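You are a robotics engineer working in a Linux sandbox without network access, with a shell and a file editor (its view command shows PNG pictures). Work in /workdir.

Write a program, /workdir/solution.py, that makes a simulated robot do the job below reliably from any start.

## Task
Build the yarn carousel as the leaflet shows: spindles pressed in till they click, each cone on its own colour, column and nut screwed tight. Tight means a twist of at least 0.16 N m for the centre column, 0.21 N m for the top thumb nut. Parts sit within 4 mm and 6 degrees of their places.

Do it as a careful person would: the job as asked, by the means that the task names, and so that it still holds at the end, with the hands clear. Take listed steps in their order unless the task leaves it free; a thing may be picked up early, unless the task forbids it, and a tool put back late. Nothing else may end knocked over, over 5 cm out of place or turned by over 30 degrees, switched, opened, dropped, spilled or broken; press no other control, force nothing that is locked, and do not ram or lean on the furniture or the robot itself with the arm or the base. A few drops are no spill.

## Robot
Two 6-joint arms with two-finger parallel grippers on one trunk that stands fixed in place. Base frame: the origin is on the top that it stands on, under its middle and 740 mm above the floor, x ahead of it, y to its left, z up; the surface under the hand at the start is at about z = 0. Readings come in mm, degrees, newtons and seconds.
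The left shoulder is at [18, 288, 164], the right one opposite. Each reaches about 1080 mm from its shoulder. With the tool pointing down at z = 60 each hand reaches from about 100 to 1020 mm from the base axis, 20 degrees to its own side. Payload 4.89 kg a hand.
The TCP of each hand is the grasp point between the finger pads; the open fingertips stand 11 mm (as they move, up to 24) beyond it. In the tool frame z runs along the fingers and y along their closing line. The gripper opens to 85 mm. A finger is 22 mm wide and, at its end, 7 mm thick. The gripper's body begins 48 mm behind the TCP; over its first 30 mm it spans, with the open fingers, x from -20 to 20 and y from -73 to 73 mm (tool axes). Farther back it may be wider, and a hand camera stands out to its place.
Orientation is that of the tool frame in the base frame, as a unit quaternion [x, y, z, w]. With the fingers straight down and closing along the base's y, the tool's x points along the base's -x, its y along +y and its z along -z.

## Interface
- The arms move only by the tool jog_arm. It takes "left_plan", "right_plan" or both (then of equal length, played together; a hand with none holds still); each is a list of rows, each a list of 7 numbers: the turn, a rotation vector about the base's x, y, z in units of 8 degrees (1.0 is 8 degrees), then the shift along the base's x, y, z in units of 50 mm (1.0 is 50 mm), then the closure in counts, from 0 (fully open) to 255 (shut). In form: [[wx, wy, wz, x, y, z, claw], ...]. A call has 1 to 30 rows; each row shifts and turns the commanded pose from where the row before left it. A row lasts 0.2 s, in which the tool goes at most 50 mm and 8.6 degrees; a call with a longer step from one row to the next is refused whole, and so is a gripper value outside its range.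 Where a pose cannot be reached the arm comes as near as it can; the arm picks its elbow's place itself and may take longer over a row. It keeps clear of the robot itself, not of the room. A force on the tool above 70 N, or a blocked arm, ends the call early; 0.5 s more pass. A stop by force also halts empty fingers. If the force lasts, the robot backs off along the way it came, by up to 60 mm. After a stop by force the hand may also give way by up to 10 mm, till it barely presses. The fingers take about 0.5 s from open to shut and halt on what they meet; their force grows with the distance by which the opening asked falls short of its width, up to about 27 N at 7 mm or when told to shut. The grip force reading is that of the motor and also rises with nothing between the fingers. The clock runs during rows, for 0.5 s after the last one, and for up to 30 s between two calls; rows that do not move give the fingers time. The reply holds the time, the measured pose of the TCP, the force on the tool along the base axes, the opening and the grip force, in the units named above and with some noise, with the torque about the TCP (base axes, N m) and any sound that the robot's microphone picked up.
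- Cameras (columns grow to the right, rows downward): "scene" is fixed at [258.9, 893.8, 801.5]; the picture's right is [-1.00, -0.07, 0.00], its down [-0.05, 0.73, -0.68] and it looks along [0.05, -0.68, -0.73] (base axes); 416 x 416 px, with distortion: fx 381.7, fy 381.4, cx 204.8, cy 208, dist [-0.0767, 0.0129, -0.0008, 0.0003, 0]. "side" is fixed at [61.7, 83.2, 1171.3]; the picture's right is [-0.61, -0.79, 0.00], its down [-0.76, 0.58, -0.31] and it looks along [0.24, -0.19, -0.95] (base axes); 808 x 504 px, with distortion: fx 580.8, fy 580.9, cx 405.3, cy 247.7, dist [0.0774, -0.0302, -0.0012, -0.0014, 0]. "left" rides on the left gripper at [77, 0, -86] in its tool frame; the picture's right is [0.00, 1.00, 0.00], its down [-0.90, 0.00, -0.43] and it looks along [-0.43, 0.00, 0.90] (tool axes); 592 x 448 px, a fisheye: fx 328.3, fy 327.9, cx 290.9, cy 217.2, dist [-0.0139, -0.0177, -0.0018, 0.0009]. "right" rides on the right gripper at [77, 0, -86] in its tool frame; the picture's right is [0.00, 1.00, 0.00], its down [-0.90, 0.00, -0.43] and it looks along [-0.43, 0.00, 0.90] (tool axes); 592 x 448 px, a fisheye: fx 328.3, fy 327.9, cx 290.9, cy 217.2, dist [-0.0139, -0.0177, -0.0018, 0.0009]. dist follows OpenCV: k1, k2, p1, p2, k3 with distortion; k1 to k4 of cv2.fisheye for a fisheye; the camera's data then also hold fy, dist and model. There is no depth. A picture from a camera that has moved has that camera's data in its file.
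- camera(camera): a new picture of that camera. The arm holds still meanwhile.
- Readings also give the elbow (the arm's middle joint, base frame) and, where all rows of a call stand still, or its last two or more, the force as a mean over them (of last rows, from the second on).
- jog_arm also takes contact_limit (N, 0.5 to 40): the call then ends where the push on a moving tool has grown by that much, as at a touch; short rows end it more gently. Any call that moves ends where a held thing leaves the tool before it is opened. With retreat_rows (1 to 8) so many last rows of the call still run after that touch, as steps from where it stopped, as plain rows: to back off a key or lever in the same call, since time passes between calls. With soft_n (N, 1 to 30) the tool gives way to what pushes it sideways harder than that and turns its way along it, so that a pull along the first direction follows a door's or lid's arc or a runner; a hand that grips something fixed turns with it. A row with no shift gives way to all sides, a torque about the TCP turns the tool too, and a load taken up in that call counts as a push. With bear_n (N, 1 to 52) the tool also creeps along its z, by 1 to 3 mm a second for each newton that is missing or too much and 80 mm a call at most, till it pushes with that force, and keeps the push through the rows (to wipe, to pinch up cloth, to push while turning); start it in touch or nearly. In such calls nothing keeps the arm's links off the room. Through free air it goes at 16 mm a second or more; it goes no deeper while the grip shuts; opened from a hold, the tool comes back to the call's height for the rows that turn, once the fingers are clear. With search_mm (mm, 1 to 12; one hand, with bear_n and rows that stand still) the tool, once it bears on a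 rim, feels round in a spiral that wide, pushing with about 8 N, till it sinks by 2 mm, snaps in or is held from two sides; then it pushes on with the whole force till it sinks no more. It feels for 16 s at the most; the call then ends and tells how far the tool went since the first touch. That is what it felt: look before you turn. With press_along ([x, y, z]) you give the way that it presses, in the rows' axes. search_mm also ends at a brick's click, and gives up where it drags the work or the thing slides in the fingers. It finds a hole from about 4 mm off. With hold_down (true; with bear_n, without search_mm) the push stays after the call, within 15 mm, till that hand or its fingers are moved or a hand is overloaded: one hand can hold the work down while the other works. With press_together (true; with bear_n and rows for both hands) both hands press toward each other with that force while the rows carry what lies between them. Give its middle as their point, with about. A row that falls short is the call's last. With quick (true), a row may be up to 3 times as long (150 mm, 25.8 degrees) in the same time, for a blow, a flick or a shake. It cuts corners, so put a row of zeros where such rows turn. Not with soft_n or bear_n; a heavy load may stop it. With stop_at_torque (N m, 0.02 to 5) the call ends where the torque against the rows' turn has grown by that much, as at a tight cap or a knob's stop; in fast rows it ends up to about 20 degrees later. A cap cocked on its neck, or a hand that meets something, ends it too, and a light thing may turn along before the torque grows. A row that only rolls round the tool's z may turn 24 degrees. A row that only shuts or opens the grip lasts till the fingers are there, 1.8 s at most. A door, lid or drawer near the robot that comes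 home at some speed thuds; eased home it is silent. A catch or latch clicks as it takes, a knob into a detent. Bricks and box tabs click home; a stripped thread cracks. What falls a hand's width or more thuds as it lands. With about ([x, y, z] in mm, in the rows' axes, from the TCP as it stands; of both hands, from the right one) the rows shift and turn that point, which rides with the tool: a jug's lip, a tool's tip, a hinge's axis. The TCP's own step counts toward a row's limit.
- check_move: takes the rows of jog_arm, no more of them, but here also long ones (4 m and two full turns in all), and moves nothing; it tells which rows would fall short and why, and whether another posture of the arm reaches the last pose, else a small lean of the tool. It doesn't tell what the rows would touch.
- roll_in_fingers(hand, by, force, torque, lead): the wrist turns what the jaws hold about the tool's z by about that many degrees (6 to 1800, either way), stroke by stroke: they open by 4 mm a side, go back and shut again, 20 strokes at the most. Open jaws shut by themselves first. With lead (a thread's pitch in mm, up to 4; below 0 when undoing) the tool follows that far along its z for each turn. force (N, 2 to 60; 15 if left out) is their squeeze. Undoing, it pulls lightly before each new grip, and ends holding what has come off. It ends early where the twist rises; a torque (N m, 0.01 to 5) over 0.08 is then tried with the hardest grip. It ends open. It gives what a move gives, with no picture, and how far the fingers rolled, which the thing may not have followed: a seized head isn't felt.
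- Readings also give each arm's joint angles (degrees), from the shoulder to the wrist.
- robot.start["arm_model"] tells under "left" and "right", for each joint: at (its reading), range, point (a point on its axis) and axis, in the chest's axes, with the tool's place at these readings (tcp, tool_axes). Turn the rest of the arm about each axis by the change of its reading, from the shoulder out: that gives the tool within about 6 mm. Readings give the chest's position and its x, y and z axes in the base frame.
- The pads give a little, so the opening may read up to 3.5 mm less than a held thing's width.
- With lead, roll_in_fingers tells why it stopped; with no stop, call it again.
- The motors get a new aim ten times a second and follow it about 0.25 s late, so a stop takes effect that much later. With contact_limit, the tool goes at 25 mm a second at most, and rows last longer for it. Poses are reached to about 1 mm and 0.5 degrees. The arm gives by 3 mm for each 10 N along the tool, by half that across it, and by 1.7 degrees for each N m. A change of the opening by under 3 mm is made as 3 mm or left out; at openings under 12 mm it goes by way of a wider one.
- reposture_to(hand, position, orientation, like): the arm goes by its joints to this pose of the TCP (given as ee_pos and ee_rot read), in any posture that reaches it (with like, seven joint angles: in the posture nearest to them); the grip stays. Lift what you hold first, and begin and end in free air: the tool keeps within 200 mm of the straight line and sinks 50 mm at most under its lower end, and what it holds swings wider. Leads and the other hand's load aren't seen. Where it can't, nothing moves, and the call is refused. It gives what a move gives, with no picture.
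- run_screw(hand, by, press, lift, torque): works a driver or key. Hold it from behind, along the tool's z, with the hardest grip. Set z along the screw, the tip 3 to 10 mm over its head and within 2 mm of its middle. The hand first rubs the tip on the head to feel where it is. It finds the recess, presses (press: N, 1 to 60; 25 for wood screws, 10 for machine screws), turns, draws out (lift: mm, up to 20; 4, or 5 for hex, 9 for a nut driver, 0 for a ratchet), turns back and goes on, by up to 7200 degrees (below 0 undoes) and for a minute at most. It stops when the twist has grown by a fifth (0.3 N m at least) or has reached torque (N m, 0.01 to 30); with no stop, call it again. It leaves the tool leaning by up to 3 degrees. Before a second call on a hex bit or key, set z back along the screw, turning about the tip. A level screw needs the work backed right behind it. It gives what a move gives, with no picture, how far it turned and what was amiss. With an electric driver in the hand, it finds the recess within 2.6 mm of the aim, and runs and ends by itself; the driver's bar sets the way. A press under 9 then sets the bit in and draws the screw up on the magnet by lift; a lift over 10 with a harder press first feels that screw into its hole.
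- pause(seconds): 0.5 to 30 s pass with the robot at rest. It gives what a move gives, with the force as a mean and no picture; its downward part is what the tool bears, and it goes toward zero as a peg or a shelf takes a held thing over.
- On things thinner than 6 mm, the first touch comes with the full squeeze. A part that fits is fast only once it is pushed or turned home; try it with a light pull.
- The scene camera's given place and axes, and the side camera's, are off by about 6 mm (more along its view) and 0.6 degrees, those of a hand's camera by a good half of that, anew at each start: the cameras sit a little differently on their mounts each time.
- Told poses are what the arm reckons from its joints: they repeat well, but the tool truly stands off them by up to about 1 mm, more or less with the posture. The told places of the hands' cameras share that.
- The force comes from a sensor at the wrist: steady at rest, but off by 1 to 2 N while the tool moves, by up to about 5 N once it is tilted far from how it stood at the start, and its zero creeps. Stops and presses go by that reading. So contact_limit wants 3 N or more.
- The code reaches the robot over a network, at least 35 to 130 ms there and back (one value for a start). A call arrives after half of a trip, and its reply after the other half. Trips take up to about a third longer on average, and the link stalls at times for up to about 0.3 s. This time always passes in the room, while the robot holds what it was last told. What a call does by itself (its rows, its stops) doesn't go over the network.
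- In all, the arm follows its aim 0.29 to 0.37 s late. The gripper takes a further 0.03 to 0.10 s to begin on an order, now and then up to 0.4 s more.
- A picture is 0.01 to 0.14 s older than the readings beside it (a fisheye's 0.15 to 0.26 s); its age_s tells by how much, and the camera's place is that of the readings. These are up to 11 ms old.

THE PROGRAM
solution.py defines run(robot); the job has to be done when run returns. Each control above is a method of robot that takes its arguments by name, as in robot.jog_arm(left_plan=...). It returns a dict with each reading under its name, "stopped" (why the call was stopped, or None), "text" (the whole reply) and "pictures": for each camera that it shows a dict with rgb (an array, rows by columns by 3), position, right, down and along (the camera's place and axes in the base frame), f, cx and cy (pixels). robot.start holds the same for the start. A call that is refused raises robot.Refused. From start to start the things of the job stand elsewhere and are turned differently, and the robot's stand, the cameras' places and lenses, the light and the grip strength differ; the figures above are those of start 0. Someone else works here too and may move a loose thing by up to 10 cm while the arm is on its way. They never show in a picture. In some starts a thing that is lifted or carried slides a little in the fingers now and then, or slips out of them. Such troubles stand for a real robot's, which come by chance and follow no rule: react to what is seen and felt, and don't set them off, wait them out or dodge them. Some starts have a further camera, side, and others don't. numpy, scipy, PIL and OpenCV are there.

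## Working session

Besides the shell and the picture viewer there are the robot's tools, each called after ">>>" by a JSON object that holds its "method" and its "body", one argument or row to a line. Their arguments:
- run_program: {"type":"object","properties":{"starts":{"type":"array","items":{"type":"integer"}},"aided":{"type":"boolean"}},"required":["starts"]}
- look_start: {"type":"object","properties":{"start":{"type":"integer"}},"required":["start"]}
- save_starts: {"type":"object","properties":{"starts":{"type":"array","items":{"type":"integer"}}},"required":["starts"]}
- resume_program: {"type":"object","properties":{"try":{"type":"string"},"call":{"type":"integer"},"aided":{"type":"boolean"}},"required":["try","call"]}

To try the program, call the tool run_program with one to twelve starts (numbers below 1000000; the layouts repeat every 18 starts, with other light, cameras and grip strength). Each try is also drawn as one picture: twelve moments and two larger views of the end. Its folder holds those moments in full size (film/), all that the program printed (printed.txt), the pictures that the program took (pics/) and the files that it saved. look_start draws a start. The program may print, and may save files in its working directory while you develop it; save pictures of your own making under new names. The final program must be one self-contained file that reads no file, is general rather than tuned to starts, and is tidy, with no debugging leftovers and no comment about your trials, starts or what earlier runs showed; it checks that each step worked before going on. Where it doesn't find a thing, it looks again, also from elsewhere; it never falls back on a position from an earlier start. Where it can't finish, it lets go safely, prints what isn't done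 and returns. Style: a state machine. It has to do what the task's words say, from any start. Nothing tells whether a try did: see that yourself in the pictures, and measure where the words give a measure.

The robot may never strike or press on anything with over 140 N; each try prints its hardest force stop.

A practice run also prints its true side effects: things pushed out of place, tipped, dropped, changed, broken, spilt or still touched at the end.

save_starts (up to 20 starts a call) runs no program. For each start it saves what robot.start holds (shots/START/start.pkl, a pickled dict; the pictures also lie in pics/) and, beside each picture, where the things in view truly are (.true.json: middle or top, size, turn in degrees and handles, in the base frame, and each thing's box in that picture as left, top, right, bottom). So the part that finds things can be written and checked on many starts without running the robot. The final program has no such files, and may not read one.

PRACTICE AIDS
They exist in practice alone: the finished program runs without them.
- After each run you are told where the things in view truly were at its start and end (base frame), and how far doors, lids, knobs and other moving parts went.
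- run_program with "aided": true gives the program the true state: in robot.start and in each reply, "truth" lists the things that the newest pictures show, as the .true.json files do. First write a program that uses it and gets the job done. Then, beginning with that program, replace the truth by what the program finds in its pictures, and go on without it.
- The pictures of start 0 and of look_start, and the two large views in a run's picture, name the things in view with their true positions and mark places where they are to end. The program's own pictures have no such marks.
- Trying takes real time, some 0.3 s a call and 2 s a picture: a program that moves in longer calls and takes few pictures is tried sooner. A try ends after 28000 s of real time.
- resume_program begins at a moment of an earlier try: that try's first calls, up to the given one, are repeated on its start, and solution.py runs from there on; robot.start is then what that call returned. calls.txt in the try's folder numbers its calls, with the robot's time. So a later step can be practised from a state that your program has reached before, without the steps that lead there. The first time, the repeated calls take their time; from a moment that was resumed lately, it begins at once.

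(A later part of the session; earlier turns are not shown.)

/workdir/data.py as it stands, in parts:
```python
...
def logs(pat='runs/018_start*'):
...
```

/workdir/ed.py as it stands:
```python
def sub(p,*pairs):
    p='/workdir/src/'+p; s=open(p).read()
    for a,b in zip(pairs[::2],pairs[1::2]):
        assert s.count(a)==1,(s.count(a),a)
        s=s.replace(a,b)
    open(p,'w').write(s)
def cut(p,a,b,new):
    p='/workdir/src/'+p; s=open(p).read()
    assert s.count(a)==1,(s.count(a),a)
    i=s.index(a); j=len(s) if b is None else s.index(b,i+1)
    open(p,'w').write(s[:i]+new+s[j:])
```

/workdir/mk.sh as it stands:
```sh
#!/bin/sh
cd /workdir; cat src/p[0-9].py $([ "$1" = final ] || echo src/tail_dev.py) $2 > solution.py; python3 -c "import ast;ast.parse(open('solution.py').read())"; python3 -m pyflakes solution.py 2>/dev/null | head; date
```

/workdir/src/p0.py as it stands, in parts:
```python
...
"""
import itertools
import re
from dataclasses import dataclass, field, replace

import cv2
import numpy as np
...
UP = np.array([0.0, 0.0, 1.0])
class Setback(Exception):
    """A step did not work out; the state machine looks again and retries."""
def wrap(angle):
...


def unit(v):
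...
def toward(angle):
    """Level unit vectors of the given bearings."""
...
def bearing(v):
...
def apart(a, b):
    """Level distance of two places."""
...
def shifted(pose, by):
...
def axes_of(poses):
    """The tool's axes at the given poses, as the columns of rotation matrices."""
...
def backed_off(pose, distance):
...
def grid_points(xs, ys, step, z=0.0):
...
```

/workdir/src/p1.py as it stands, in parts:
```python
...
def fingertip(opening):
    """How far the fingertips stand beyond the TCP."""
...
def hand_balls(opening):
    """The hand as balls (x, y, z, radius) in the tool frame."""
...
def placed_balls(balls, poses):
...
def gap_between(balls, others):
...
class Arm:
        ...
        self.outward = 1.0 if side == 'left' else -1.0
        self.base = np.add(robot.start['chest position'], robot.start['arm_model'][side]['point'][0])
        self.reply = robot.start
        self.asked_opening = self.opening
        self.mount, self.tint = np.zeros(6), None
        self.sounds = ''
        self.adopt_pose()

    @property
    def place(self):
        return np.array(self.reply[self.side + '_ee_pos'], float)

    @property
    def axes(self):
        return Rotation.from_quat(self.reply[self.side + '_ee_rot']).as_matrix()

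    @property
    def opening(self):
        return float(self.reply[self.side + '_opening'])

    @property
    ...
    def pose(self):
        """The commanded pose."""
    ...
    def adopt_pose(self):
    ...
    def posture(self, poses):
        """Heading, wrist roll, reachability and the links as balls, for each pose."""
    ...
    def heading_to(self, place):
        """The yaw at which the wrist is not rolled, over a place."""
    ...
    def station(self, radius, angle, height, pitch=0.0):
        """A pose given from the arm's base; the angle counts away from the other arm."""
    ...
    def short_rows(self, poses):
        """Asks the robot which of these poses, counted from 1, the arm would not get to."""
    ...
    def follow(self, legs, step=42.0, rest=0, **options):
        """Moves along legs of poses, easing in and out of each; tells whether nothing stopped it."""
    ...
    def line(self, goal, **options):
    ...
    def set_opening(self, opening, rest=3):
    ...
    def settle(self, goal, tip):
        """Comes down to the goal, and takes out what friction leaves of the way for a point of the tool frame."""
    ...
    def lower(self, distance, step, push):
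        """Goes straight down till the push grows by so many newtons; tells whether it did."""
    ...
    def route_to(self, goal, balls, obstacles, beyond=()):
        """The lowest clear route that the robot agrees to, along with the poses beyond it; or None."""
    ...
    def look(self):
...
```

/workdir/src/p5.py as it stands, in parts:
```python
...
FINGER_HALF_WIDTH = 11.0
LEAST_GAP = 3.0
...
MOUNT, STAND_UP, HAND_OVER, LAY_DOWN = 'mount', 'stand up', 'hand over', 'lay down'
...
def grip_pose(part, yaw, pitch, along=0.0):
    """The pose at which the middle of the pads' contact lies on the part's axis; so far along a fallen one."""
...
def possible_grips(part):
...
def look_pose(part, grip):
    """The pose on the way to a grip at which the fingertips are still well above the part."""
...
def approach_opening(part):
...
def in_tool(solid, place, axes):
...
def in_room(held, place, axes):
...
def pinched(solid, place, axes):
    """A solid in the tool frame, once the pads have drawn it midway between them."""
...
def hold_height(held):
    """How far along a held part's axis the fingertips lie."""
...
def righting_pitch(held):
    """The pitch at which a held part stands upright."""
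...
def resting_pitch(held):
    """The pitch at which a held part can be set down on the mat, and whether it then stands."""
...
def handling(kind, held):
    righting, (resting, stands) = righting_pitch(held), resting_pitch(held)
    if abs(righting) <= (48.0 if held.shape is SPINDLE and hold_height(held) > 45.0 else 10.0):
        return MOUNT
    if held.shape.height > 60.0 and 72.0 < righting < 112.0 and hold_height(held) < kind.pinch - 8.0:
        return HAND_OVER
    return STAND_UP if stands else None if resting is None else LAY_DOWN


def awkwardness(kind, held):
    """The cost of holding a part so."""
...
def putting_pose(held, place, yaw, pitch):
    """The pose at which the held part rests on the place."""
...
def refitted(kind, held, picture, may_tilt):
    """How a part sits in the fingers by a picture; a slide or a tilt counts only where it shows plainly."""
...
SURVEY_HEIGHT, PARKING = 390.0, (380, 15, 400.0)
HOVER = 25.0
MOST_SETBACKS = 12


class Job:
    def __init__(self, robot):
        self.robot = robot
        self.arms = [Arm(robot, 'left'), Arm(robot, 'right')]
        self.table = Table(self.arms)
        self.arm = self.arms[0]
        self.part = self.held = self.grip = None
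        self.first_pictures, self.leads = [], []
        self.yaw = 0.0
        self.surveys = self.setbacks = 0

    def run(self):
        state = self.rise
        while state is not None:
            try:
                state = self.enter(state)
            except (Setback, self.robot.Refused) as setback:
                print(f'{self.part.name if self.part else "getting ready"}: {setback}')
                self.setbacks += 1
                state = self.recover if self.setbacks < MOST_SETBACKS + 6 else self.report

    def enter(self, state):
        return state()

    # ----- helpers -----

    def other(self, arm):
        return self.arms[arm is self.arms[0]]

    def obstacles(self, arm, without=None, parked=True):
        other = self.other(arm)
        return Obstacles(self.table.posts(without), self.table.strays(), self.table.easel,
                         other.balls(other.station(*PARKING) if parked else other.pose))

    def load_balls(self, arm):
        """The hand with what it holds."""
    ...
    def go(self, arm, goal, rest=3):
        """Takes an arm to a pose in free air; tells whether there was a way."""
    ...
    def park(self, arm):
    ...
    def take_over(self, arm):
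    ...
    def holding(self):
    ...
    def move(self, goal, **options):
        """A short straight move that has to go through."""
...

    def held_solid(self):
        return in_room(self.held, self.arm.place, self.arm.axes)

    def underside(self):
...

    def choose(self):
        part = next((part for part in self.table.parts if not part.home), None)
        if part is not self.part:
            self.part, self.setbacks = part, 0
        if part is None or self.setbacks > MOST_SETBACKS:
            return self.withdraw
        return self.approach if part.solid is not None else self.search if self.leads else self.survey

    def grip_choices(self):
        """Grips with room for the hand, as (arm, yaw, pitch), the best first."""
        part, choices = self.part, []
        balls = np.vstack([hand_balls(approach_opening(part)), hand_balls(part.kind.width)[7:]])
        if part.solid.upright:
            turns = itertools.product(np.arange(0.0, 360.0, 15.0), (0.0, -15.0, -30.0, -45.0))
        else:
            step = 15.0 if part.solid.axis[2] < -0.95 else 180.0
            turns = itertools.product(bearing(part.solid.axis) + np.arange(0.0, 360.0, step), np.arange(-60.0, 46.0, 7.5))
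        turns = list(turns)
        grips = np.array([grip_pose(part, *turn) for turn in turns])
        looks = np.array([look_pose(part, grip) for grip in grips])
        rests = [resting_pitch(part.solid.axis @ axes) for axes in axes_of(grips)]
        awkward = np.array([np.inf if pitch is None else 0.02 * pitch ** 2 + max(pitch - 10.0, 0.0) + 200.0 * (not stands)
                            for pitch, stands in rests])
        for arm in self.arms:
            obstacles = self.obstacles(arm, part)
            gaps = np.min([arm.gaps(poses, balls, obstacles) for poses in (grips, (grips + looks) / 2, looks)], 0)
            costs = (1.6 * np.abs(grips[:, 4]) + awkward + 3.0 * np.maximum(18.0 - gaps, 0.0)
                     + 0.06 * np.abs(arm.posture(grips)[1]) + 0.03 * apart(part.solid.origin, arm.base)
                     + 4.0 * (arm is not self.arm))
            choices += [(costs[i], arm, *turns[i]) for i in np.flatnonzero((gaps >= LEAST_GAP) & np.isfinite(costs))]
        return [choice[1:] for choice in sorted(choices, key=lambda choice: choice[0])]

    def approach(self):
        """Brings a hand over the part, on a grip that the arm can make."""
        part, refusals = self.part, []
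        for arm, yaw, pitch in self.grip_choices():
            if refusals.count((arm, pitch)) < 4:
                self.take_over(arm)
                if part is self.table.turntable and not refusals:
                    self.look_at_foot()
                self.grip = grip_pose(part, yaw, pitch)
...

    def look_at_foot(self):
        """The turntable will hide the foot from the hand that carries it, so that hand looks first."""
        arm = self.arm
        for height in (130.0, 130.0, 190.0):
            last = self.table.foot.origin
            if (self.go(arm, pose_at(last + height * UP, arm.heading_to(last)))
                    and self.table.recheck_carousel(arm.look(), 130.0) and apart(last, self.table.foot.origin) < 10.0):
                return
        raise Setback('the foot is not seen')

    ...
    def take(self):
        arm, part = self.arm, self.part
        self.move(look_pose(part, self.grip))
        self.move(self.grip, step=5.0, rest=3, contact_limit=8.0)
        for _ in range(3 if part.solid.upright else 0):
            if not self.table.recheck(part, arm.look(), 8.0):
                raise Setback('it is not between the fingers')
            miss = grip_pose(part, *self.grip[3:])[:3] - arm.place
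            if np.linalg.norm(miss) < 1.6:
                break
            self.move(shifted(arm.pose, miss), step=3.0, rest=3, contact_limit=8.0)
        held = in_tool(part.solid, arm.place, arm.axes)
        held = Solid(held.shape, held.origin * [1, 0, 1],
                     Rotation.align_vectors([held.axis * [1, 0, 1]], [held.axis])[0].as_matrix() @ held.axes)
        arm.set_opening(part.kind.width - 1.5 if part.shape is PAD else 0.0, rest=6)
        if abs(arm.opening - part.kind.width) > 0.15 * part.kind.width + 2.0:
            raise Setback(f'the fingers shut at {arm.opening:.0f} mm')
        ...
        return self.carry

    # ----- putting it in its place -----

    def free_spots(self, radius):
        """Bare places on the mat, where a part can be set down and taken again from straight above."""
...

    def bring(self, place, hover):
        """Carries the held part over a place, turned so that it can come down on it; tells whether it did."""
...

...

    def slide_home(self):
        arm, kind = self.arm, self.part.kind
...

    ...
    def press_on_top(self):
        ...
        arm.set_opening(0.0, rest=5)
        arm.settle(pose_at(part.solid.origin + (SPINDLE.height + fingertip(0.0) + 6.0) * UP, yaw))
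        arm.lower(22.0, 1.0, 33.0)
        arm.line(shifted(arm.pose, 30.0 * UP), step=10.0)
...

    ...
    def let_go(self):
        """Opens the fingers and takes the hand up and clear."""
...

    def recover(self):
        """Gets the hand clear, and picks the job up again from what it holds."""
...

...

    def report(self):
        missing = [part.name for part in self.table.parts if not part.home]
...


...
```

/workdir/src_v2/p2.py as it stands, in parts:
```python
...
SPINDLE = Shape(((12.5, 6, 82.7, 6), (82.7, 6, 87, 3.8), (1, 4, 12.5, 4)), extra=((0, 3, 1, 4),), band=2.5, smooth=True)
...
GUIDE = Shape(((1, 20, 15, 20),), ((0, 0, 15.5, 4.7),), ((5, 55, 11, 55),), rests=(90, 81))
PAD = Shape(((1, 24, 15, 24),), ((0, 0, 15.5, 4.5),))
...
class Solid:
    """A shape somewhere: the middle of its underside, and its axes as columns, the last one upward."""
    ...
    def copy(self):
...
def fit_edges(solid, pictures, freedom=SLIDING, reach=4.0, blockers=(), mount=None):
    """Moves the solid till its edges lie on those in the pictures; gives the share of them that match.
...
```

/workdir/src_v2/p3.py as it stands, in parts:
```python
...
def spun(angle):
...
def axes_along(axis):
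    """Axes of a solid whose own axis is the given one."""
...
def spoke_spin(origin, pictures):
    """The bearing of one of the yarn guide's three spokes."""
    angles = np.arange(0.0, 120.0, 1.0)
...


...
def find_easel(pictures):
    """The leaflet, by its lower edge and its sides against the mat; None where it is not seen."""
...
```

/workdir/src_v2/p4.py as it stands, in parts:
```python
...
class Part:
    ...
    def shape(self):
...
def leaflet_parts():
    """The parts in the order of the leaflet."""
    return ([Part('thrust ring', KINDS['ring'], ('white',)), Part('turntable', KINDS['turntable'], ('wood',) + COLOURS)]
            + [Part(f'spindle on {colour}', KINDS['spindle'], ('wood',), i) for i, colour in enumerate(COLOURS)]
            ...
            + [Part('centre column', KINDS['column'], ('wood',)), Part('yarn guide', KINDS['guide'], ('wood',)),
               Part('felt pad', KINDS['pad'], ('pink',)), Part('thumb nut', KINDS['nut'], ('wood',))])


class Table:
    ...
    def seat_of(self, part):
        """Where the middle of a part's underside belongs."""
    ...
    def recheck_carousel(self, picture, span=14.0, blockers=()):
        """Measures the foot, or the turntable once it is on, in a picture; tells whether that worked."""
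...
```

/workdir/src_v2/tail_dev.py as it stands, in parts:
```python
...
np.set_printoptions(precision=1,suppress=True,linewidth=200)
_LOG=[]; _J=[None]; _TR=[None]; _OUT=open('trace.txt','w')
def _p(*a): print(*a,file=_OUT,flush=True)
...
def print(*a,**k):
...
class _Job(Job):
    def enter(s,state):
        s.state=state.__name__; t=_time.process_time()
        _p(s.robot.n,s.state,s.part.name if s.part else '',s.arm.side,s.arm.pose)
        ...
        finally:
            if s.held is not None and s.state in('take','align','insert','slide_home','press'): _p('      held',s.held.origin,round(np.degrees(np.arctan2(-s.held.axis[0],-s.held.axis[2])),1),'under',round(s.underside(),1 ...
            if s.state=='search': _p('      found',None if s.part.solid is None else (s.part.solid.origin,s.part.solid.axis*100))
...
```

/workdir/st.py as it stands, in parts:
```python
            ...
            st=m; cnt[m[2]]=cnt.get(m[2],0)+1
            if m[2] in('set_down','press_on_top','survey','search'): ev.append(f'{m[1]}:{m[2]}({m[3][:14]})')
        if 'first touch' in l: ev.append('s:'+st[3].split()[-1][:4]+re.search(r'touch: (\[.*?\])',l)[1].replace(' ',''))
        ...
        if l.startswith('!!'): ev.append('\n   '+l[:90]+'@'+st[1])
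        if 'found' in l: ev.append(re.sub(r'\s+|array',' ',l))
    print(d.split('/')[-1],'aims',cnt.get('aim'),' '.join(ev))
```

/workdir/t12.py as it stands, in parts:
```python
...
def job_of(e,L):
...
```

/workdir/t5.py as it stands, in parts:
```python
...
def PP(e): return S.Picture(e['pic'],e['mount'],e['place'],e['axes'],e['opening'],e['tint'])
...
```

```bash
cd /workdir && cat > e3.py <<'E'
from ed import *
sub('p0.py','import itertools\nimport re\n','import itertools\nimport re\nfrom collections import Counter\nfrom contextlib import suppress\n')
cut('p5.py','HOVER = 25.0','    # ----- helpers','''HOVER = 25.0
PROBES = np.vstack([np.zeros(3), 1.8 * toward(60.0 * np.arange(6)), 3.1 * toward(30.0 + 60.0 * np.arange(6))])

# How often a state may be entered for one part; every loop of the machine passes through one of these.
MOST_VISITS = {'rise': 3, 'survey': 3, 'search': 8, 'approach': 16, 'carry': 16, 'recover': 14}


class Job:
    def __init__(self, robot):
        self.robot = robot
        self.failures = (Setback, robot.Refused)
        self.arms = [Arm(robot, 'left'), Arm(robot, 'right')]
        self.table = Table(self.arms)
        self.arm = self.arms[0]
        self.part = self.held = self.grip = None
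        self.first_pictures, self.leads = [], []
        self.yaw, self.surveys = 0.0, 0
        self.visits = Counter()

    def run(self):
        state = self.rise
        while state is not None:
            self.visits[state.__name__] += 1
            if self.visits[state.__name__] > MOST_VISITS.get(state.__name__, np.inf):
                state = self.give_up
            try:
                state = self.enter(state)
            except self.failures as setback:
                print(f'{self.part.name if self.part else "getting ready"}: {setback}')
                state = self.recover

    def enter(self, state):
        return state()

''')
sub('p5.py','''    def other(self, arm):''','''    @property
    def setbacks(self):
        return self.visits['recover']

    def other(self, arm):''',
'other.balls(other.station(*PARKING) if parked else other.pose))','other.balls(other.station(*PARKING) if parked else other.pose, self.load_balls(other)))',
'''    def held_solid(self):''','''    def check_hold(self):
        if not self.holding():
            raise Setback('it has left the fingers')

    def recheck_held(self, picture):
        may_tilt = self.setbacks > 0 or abs(righting_pitch(self.held)) > 20.0
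        self.held = refitted(self.part.kind, self.held, picture, may_tilt)

    def held_solid(self):''')
cut('p5.py','    def choose(self):','    def look_at_foot(','''    def choose(self):
        part = next((part for part in self.table.parts if not part.home), None)
        if part is not self.part:
            self.part, self.visits = part, Counter()
        if part is None:
            return self.withdraw
        return self.approach if part.solid is not None else self.search if self.leads else self.survey

    def grip_choices(self):
        """Grips with room for the hand, as (arm, pose), the best first."""
        part, choices = self.part, []
        balls = np.vstack([hand_balls(approach_opening(part)), hand_balls(part.kind.width)[7:]])
        grips = possible_grips(part)
        looks = np.array([look_pose(part, grip) for grip in grips])
        awkward = np.array([awkwardness(part.kind, in_tool(part.solid, grip[:3], axes_of(grip))) for grip in grips])
        for arm in self.arms:
            obstacles = self.obstacles(arm, part)
            gaps = np.min([arm.gaps(poses, balls, obstacles) for poses in (grips, (grips + looks) / 2, looks)], 0)
            costs = (1.6 * np.abs(grips[:, 4]) + awkward + 3.0 * np.maximum(18.0 - gaps, 0.0)
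                     + 0.06 * np.abs(arm.posture(grips)[1]) + 0.03 * apart(part.solid.origin, arm.base)
                     + 4.0 * (arm is not self.arm))
            least = LEAST_GAP if self.setbacks < 3 else 0.0
            choices += [(costs[i], arm, grips[i]) for i in np.flatnonzero((gaps >= least) & np.isfinite(costs))]
        return [choice[1:] for choice in sorted(choices, key=lambda choice: choice[0])]

    def approach(self):
        """Brings a hand over the part, on a grip that the arm can make."""
        part, refusals = self.part, []
        for arm, self.grip in self.grip_choices():
            if refusals.count((arm, self.grip[4])) < 4:
                self.take_over(arm)
                if part is self.table.turntable and not refusals:
                    self.look_at_foot()
                arm.asked_opening = approach_opening(part)
                tight = shifted(self.grip, 6.0 * unit(arm.base * [1, 1, 0] - self.grip[:3]))
                legs = arm.route_to(look_pose(part, self.grip), self.load_balls(arm), self.obstacles(arm), (self.grip, tight))
                if legs is None:
                    refusals.append((arm, self.grip[4]))
                elif arm.follow(legs, rest=3):
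                    return self.aim if part.solid.upright else self.take
                else:
                    raise Setback('the arm was stopped on its way')
        part.solid, self.leads = None, [part.solid.middle * [1, 1, 0]]
        raise Setback('no grip can be reached')

''')
cut('p5.py','''        held = in_tool(part.solid, arm.place, arm.axes)
''','    # ----- putting it','''        self.held, part.solid = self.pinch(arm, part.solid), None
        self.move(shifted(arm.pose, 30.0 * UP), step=12.0)
        return self.carry

    def pinch(self, arm, solid):
        """Shuts a hand on the part; gives the part in its tool frame."""
        kind, held = self.part.kind, pinched(solid, arm.place, arm.axes)
        arm.set_opening(kind.width - 1.5 if kind.shape is PAD else 0.0, rest=6)
        if abs(arm.opening - kind.width) > 0.15 * kind.width + 2.0:
            raise Setback(f'the fingers shut at {arm.opening:.0f} mm')
        arm.sounds = ''
        return held

    def upper_grip(self, pose):
        """The other hand's grip on the held part, clear of the fingers that hold it at this pose; and the way to it."""
        part = replace(self.part, solid=in_room(self.held, pose[:3], axes_of(pose)))
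        grip = grip_pose(part, pose[3] + 180.0, 0.0)
        grip[2] += max(hold_height(self.held) + FINGER_HALF_WIDTH + 7.0 - part.kind.pinch, 0.0)
        return grip, shifted(look_pose(part, grip), 8.0 * UP)

    def offer(self):
        """Holds a long part that lay on its side upright between the arms."""
        giver, taker = self.arm, self.other(self.arm)
        places = np.vstack([grid_points((280, 520), (-160, 160), 40.0, height) for height in (130.0, 180.0, 230.0, 290.0)])
        poses = np.array([putting_pose(self.held, place, giver.heading_to(place), righting_pitch(self.held)) for place in places])
        obstacles = self.obstacles(giver)
        gaps = giver.gaps(poses, self.load_balls(giver), obstacles)
        costs = places[:, 2] + 0.5 * np.abs(np.hypot(*(places - giver.base)[:, :2].T) - 600.0)
        tries = 0
        for i in [i for i in np.argsort(costs) if gaps[i] > 25.0]:
            obstacles.other_arm = giver.balls(poses[i], self.load_balls(giver))
            grip, over = self.upper_grip(poses[i])
            if taker.gaps(over[None], hand_balls(approach_opening(self.part)), obstacles)[0] > 14.0 and tries < 6:
                tries += 1
                if not taker.short_rows(np.array([over, grip])) and self.go(giver, poses[i]):
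                    return self.receive
        return self.set_down

    def receive(self):
        """The other hand takes the offered part from above, and the first one lets go."""
        giver, taker, part = self.arm, self.other(self.arm), self.part
        self.check_hold()
        self.recheck_held(giver.look())
        grip, over = self.upper_grip(giver.pose)
        taker.asked_opening = approach_opening(part)
        if not self.go(taker, over):
            raise Setback('the other hand does not get to it')
        try:
            self.check_hold()
            solid, pictures = self.held_solid(), [taker.look()]
            if not taker.line(grip, step=5.0, rest=3, contact_limit=6.0):
                raise Setback('the other hand was stopped')
            seen = solid.copy()
            if fit_edges(seen, pictures + [taker.look()], np.diag([2.0, 2.0, 2.0, 0.01, 0.01, 0.0]), 6.0) > 0.5:
                solid = seen
            self.arm, self.held = taker, self.pinch(taker, solid)
        except Setback:
            taker.set_opening(approach_opening(part))
            taker.line(over, step=15.0)
            self.park(taker)
            raise
        giver.set_opening(approach_opening(part), rest=4)
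        giver.line(backed_off(giver.pose, 45.0), step=15.0)
        self.move(shifted(taker.pose, 50.0 * UP), step=15.0)
        return self.carry

''')
cut('p5.py','    def bring(self, place, hover):','    def slide_home(self):','''    def bring(self, place, hover, pitch):
        """Carries the held part over a place, turned so that it can come down on it; tells whether it did."""
        arm, part = self.arm, self.part
        self.take_over(arm)
        balls, obstacles = hand_balls(part.kind.width + 14.0), self.obstacles(arm)
        spokes = bearing(self.table.turntable.solid.axes[:, 0] if part.shape is GUIDE else toward(0.0))
        yaws = np.arange(0.0, 360.0, 10.0) + spokes - wrap(bearing(self.held_solid().axes[:, 0]) - arm.pose[3])
        lows = np.array([putting_pose(self.held, place, yaw, pitch) for yaw in yaws])
        highs = lows + [0, 0, hover - place[2], 0, 0]
        gaps = np.minimum(arm.gaps(lows, balls, obstacles), arm.gaps(highs, balls, obstacles))
        rolls, roll_now = arm.posture(lows)[1], arm.posture(arm.pose[None])[1][0]
        lying = abs(wrap(pitch - righting_pitch(self.held))) > 45.0
        costs = (3.0 * np.maximum(15.0 - gaps, 0.0) + 0.03 * np.abs(rolls - roll_now)
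                 + (0.3 if part.kind.twist else 0.04) * np.abs(np.abs(rolls) - 90.0 * lying)
                 + 20.0 * lying * (np.abs(np.abs(rolls) - 90.0) > 45.0)
                 + 50.0 * (part.shape is GUIDE) * (np.arange(len(yaws)) % 12 > 0)
                 + 15.0 * (self.setbacks > 0) * (np.abs(wrap(yaws - self.yaw)) < 35.0))
        for i in [i for i in np.argsort(costs) if gaps[i] >= 0.0][:8]:
            legs = arm.route_to(highs[i], self.load_balls(arm), obstacles, (lows[i],))
            if legs is not None:
                self.yaw = yaws[i]
                if not arm.follow(legs, step=32.0, rest=3):
                    raise Setback('the carry was cut short')
                return True
        return False

    def carry(self):
        self.check_hold()
        kind, plan = self.part.kind, handling(self.part.kind, self.held)
        hover = max(kind.entry, self.table.foot.top * (kind.seat < 24)) + HOVER
        if plan is HAND_OVER:
            return self.offer
        if plan is MOUNT and self.bring(self.table.seat_of(self.part), hover, righting_pitch(self.held)):
            return self.align
        if resting_pitch(self.held)[0] is None:
            raise Setback('there is no way to its place')
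        return self.set_down

    def set_down(self):
        """Puts the held part on a bare place of the mat, to take it anew."""
        arm, part = self.arm, self.part
        pitch, stands = resting_pitch(self.held)
        for spot in self.free_spots(part.shape.radius if stands else 0.6 * max(part.shape.height, 50.0))[:60:4]:
            if self.bring(spot, 22.0, pitch or 0.0):
                self.recheck_held(arm.look())
                pitch, stands = resting_pitch(self.held)
                self.move(putting_pose(self.held, spot + 8.0 * UP, self.yaw, pitch or 0.0), step=5.0, contact_limit=6.0)
                arm.lower(18.0, 1.2, 4.0)
                part.solid = self.held_solid()
                if stands:
                    part.solid = Solid(part.shape, spot, spun(bearing(part.solid.axes[:, 0])))
                self.let_go()
                if not stands:
                    part.solid, self.leads = None, [spot]
                return self.choose
        raise Setback('there is no bare place to set it down')

    def align(self):
        """Looks at the held part and at its place in one picture."""
        arm, table = self.arm, self.table
        self.check_hold()
        picture, last = arm.look(), table.seat_of(self.part)
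        self.recheck_held(picture)
        if self.part is not table.turntable:
            if not any(table.recheck_carousel(picture, span, [self.held_solid()]) for span in (10.0, 120.0)):
                raise Setback('the carousel is not seen')
        tipped = abs(righting_pitch(self.held) - arm.pose[4]) > 10.0 or handling(self.part.kind, self.held) is not MOUNT
        if tipped or apart(last, table.seat_of(self.part)) > 12.0:
            return self.carry
        return self.probe if self.part.shape is SPINDLE else self.insert

    def try_entry(self, offset, height, depth):
        """Lowers the part gently from above its peg or socket; tells whether it went in by that depth."""
        kind = self.part.kind
        place = (self.table.seat_of(self.part) + offset) * [1, 1, 0] + (kind.entry + height) * UP
        self.arm.settle(putting_pose(self.held, place, self.yaw, righting_pitch(self.held)), self.held.origin)
        self.check_hold()
        self.arm.lower(self.underside() - kind.entry + depth + 2.0, 1.2, 5.0)
        self.check_hold()
        return self.underside() < kind.entry - depth

    def insert(self):
        """Lowers the part onto its peg, and feels for the hole where it meets the rim."""
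        arm, kind = self.arm, self.part.kind
        depth = 3.0 if kind.twist else 5.0
        if not self.try_entry(0.0, 6.0, depth):
            arm.line(arm.pose, rest=10, bear_n=6.0, search_mm=4.0 + min(self.setbacks, 3), press_along=[0, 0, -1])
            self.check_hold()
            if self.underside() > kind.entry - depth + 0.7:
                raise Setback('it did not go on')
        return self.screw if kind.twist else self.slide_home

    def probe(self):
        """Feels for a spindle's socket by straight touches, which neither tip it nor turn the turntable."""
        for index, offset in enumerate(PROBES):
            if self.try_entry(offset, 2.0 if index else 6.0, 5.0):
                return self.press
            self.move(shifted(self.arm.pose, 3.0 * UP))
        raise Setback('it did not find its socket')

''')
cut('p5.py','    def recover(self):','    def report(self):','''    def lift_clear(self):
        """Takes a held part off its peg or out of its socket."""
        rise = self.part.kind.entry + 8.0 - self.underside()
        if rise > 0.0 and apart(self.held_solid().origin, self.table.seat_of(self.part)) < 30.0:
            self.arm.line(shifted(self.arm.pose, rise * UP), step=8.0, contact_limit=15.0)

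    def recover(self):
        """Gets the hand clear, and picks the job up again from what it holds."""
        arm, part = self.arm, self.part
        arm.adopt_pose()
        if part is None:
            return self.rise
        if self.holding():
            self.lift_clear()
        if self.holding():
            return self.set_down if self.setbacks % 4 == 0 and resting_pitch(self.held)[0] is not None else self.carry
        if self.held is not None:
            self.held, self.leads = None, [arm.place * [1, 1, 0]]
        arm.set_opening(max(arm.opening, approach_opening(part)))
        arm.line(backed_off(arm.pose, 50.0), step=15.0)
        if part.solid is not None and not part.solid.upright:
            part.solid, self.leads = None, [part.solid.middle * [1, 1, 0]]
        return self.choose

    def give_up(self):
        """Lets go of what the hand holds: on a bare place, or else on what is below it."""
        arm = self.arm
        with suppress(*self.failures):
            if self.holding():
                self.lift_clear()
                self.set_down()
        with suppress(*self.failures):
            if self.holding():
                arm.lower(arm.place[2], 3.0, 5.0)
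                self.part.solid = self.held_solid()
                self.let_go()
        return self.withdraw

    def withdraw(self):
        for arm in (self.arm, self.other(self.arm)):
            with suppress(*self.failures):
                self.park(arm)
        return self.report

''')
sub('p5.py','''+ 6.0) * UP, yaw))
        arm.lower(22.0''','''+ 6.0) * UP, yaw), fingertip(0.0) * UP)
        arm.lower(22.0''',
'''    if abs(righting) <= (48.0 if held.shape is SPINDLE and hold_height(held) > 45.0 else 10.0):''',
'''    if abs(righting) <= (2.5 if kind.twist else 48.0 if held.shape is SPINDLE and hold_height(held) > 45.0 else 10.0):''')
E
python3 e3.py && ./mk.sh && cat > t14.py <<'E'
from t12 import *
for k in (28,30,33,36):
    L=logs(f'runs/021_start{k}')[k]; pics=[PP(e) for e in L if e['tag']=='first_survey']; easel=S.find_easel(pics)
    e=[e for e in L if e['tag']=='align' and e['part']=='spindle on red'][0]
    for name in('spindle on red','red cone','centre column'):
      for side in (0,1):
        J=job_of(e,L); J.table.easel=easel; p=J.part=[p for p in J.table.parts if p.name==name][0]; J.arm=giver=J.arms[side]; taker=J.other(giver)
        sl=np.radians(p.shape.rests[1]); ax=np.cos(sl)*S.toward(20.)+np.sin(sl)*S.UP
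        s=S.Solid(p.shape,np.array([350.,0,0]),S.axes_along(ax)); s.origin[2]-=s.lowest; p.solid=s
        G=S.possible_grips(p); H=[S.pinched(s,g[:3],S.axes_of(g)) for g in G]; c=[S.awkwardness(p.kind,h)+1.6*abs(g[4]) for g,h in zip(G,H)]
        i=np.argmin(c); J.held=H[i]; p.solid=None; giver.asked_opening=0; giver.reply=dict(giver.reply); giver.reply[giver.side+'_opening']=p.kind.width
        taker.short_rows=lambda x:[]; got=[]; J.go=lambda a,g:got.append(g) or True
        st=J.offer().__name__
        if got:
            g,o=J.upper_grip(got[0]); gap=S.gap_between(S.placed_balls(S.hand_balls(p.kind.width+22),g[None]),S.placed_balls(S.hand_balls(p.kind.width),got[0][None]))
            print(k,name,giver.side,G[i],S.handling(p.kind,H[i]),round(S.hold_height(H[i])),got[0],'taker',g,taker.posture(g[None])[1],gap)
        else: print(k,name,giver.side,st,G[i])
E
python3 t14.py
```

```text
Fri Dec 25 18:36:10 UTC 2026
28 spindle on red left [375.4   9.2  25.2  20.    0. ] hand over 27 [307.3 -65.5 207.  -48.8  90. ] taker [320.  -80.  261.7 131.2   0. ] [96.9] [20.8]
28 spindle on red right [375.4   9.2  25.2  20.    0. ] hand over 27 [308.  105.  257.   51.4  90. ] taker [320.  120.  311.7 231.4   0. ] [-99.3] [20.8]
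28 red cone left [366.8   6.1  29.5  20.    0. ] hand over 19 [ 313.  -111.3  246.9  -51.4   95.5] taker [ 320.  -120.   290.1  128.6    0. ] [99.3] [12.]
28 red cone right [366.8   6.1  29.5  20.    0. ] hand over 19 [313.  111.3 246.9  51.4  95.5] taker [320.  120.  290.1 231.4   0. ] [-99.3] [12.]
28 centre column left [375.4   9.2  25.   20.    0. ] hand over 27 [312.5 -71.4 207.  -48.8  90. ] taker [320.  -80.  267.4 131.2   0. ] [96.9] [27.]
28 centre column right [375.4   9.2  25.   20.    0. ] hand over 27 [312.9 111.1 257.   51.4  90. ] taker [320.  120.  317.4 231.4   0. ] [-99.3] [27.]
30 spindle on red left [375.4   9.2  25.2  20.    0. ] hand over 27 [502.8  48.6 207.  -26.6  90. ] taker [520.   40.  261.7 153.4   0. ] [120.3] [20.8]
30 spindle on red right [375.4   9.2  25.2  20.    0. ] hand over 27 [308.  105.  257.   51.4  90. ] taker [320.  120.  311.7 231.4   0. ] [-99.3] [20.8]
30 red cone left [366.8   6.1  29.5  20.    0. ] hand over 19 [431.1 -33.2 246.9 -37.5  95.5] taker [440.  -40.  290.1 142.5   0. ] [112.] [12.]
30 red cone right [366.8   6.1  29.5  20.    0. ] hand over 19 [313.  111.3 246.9  51.4  95.5] taker [320.  120.  290.1 231.4   0. ] [-99.3] [12.]
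30 centre column left [375.4   9.2  25.   20.    0. ] hand over 27 [509.8  45.1 207.  -26.6  90. ] taker [520.   40.  267.4 153.4   0. ] [120.3] [27.]
30 centre column right [375.4   9.2  25.   20.    0. ] hand over 27 [312.9 111.1 257.   51.4  90. ] taker [320.  120.  317.4 231.4   0. ] [-99.3] [27.]
33 spindle on red left [375.4   9.2  25.2  20.    0. ] hand over 27 [ 308.  -105.   207.   -51.4   90. ] taker [ 320.  -120.   261.7  128.6    0. ] [99.3] [20.8]
33 spindle on red right [375.4   9.2  25.2  20.    0. ] hand over 27 [308.  105.  257.   51.4  90. ] taker [320.  120.  311.7 231.4   0. ] [-99.3] [20.8]
33 red cone left [366.8   6.1  29.5  20.    0. ] hand over 19 [ 313.  -111.3  246.9  -51.4   95.5] taker [ 320.  -120.   290.1  128.6    0. ] [99.3] [12.]
33 red cone right [366.8   6.1  29.5  20.    0. ] hand over 19 [313.  111.3 246.9  51.4  95.5] taker [320.  120.  290.1 231.4   0. ] [-99.3] [12.]
33 centre column left [375.4   9.2  25.   20.    0. ] hand over 27 [ 312.9 -111.1  207.   -51.4   90. ] taker [ 320.  -120.   267.4  128.6    0. ] [99.3] [27.]
33 centre column right [375.4   9.2  25.   20.    0. ] hand over 27 [312.9 111.1 257.   51.4  90. ] taker [320.  120.  317.4 231.4   0. ] [-99.3] [27.]
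36 spindle on red left [375.4   9.2  25.2  20.    0. ] hand over 27 [424.7 -28.3 207.  -37.5  90. ] taker [440.  -40.  261.7 142.5   0. ] [112.] [20.8]
36 spindle on red right [375.4   9.2  25.2  20.    0. ] hand over 27 [502.8 -48.6 207.   26.6  90. ] taker [520.  -40.  261.7 206.6   0. ] [-120.3] [20.8]
36 red cone left [366.8   6.1  29.5  20.    0. ] hand over 19 [ 313.  -111.3  246.9  -51.4   95.5] taker [ 320.  -120.   290.1  128.6    0. ] [99.3] [12.]
36 red cone right [366.8   6.1  29.5  20.    0. ] hand over 19 [313.  111.3 246.9  51.4  95.5] taker [320.  120.  290.1 231.4   0. ] [-99.3] [12.]
36 centre column left [375.4   9.2  25.   20.    0. ] hand over 27 [431.  -33.1 207.  -37.5  90. ] taker [440.  -40.  267.4 142.5   0. ] [112.] [27.]
36 centre column right [375.4   9.2  25.   20.    0. ] hand over 27 [509.8 -45.1 207.   26.6  90. ] taker [520.  -40.  267.4 206.6   0. ] [-120.3] [27.]
```

```bash
cd /workdir && cat > e4.py <<'E'
from ed import *
sub('p5.py','''        giver, taker = self.arm, self.other(self.arm)
        places = np''','''        giver, taker = self.arm, self.other(self.arm)
        self.take_over(giver)
        places = np''',
'''        costs = places[:, 2] + 0.5 * np.abs(np.hypot(*(places - giver.base)[:, :2].T) - 600.0)
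''','''        costs = (places[:, 2] + 0.5 * np.abs(np.hypot(*(places - giver.base)[:, :2].T) - 600.0)
                 + 2.0 * np.maximum(160.0 - np.hypot(*(places - self.table.foot.origin)[:, :2].T), 0.0))
''','''            taker.line(over, step=15.0)
            self.park(taker)
''','''            taker.line(over, step=15.0)
''')
sub('tail_dev.py',"s.state in('take','align','insert','slide_home','press')","s.state in('take','align','insert','probe','receive','slide_home','press')",
"        s.state=state.__name__;","        if s.robot.n>CAP[0]: raise RuntimeError('dev cap')\n        s.state=state.__name__;",
"_LOG=[];","CAP=[1000]; _LOG=[];")
E
python3 e4.py; cat > src/s_drop.py <<'E'

PLAN={'thrust ring':.3,'turntable':.25,'spindle on red':1,'spindle on orange':.6,'red cone':1,'centre column':.4,'yarn guide':.3,'felt pad':.3,'thumb nut':.5}
_J0=_Job; _follow=Arm.follow
class _Job(_J0):
    def __init__(s,r):
        super().__init__(r); s.rng=np.random.default_rng(int(abs(np.sum(r.start['pictures']['left']['rgb'].astype(int))))%100000)
        s.todo=[p for p in s.table.parts if p.name in PLAN]; s.drop={n for n,p in PLAN.items() if s.rng.random()<p}; s.armed=False
    def choose(s):
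        part=next((p for p in s.todo if not p.home),None)
        if part is not s.part: s.part,s.visits=part,Counter()
        if part is None: return s.withdraw
        return s.approach if part.solid is not None else s.search if s.leads else s.survey
    def bring(s,place,hover,pitch):
        s.armed=s.part.name in s.drop and s.state=='carry'
        return super().bring(place,hover,pitch)
    def give_up(s):
        super().give_up(); print('GAVE UP',s.part.name)
        s.todo=[p for p in s.todo if p is not s.part and (p.socket is None or p.socket!=s.part.socket)]
        return s.choose if s.part.socket is not None or s.part.shape in(GUIDE,PAD) else s.withdraw
    def press(s):
        if s.part.name!='spindle on orange': return super().press()
        s.arm.lower(s.underside()-s.part.kind.seat+2,1.0,6.0); s.arm.adopt_pose()
        s.part.solid=Solid(SPINDLE,s.table.seat_of(s.part)); s.let_go(); return s.press_on_top
    def report(s): print('left:',[p.name for p in s.todo if not p.home])
def _f(self,legs,**k):
    j=_J[0]
    if j.armed and k.get('step')==32.0:
        j.armed=False; j.drop.discard(j.part.name); n=1 if j.rng.random()<.5 else j.rng.integers(2,13)
        _follow(self,[legs[0]]+([legs[1][:n]] if n>1 else []),step=32.0); _p('      DROP',j.part.name,n,self.place)
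        self.asked_opening=min(self.opening+12,85); self.line(shifted(self.pose,j.rng.normal(0,5,3)*[1,1,0]),rest=5); self.asked_opening=0; self.line(self.pose,rest=6)
        return False
    return _follow(self,legs,**k)
Arm.follow=_f
E
sed -i "s/if m\[2\] in('set_down'/if m[2] in('offer','give_up','set_down'/; s/^        if 'found' in l/        if 'DROP' in l: ev.append('\\\\n  '+' '.join(l.split()))\n        if 'found' in l/" st.py
./mk.sh dev src/s_drop.py
```

```text
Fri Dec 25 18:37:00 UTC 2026
```

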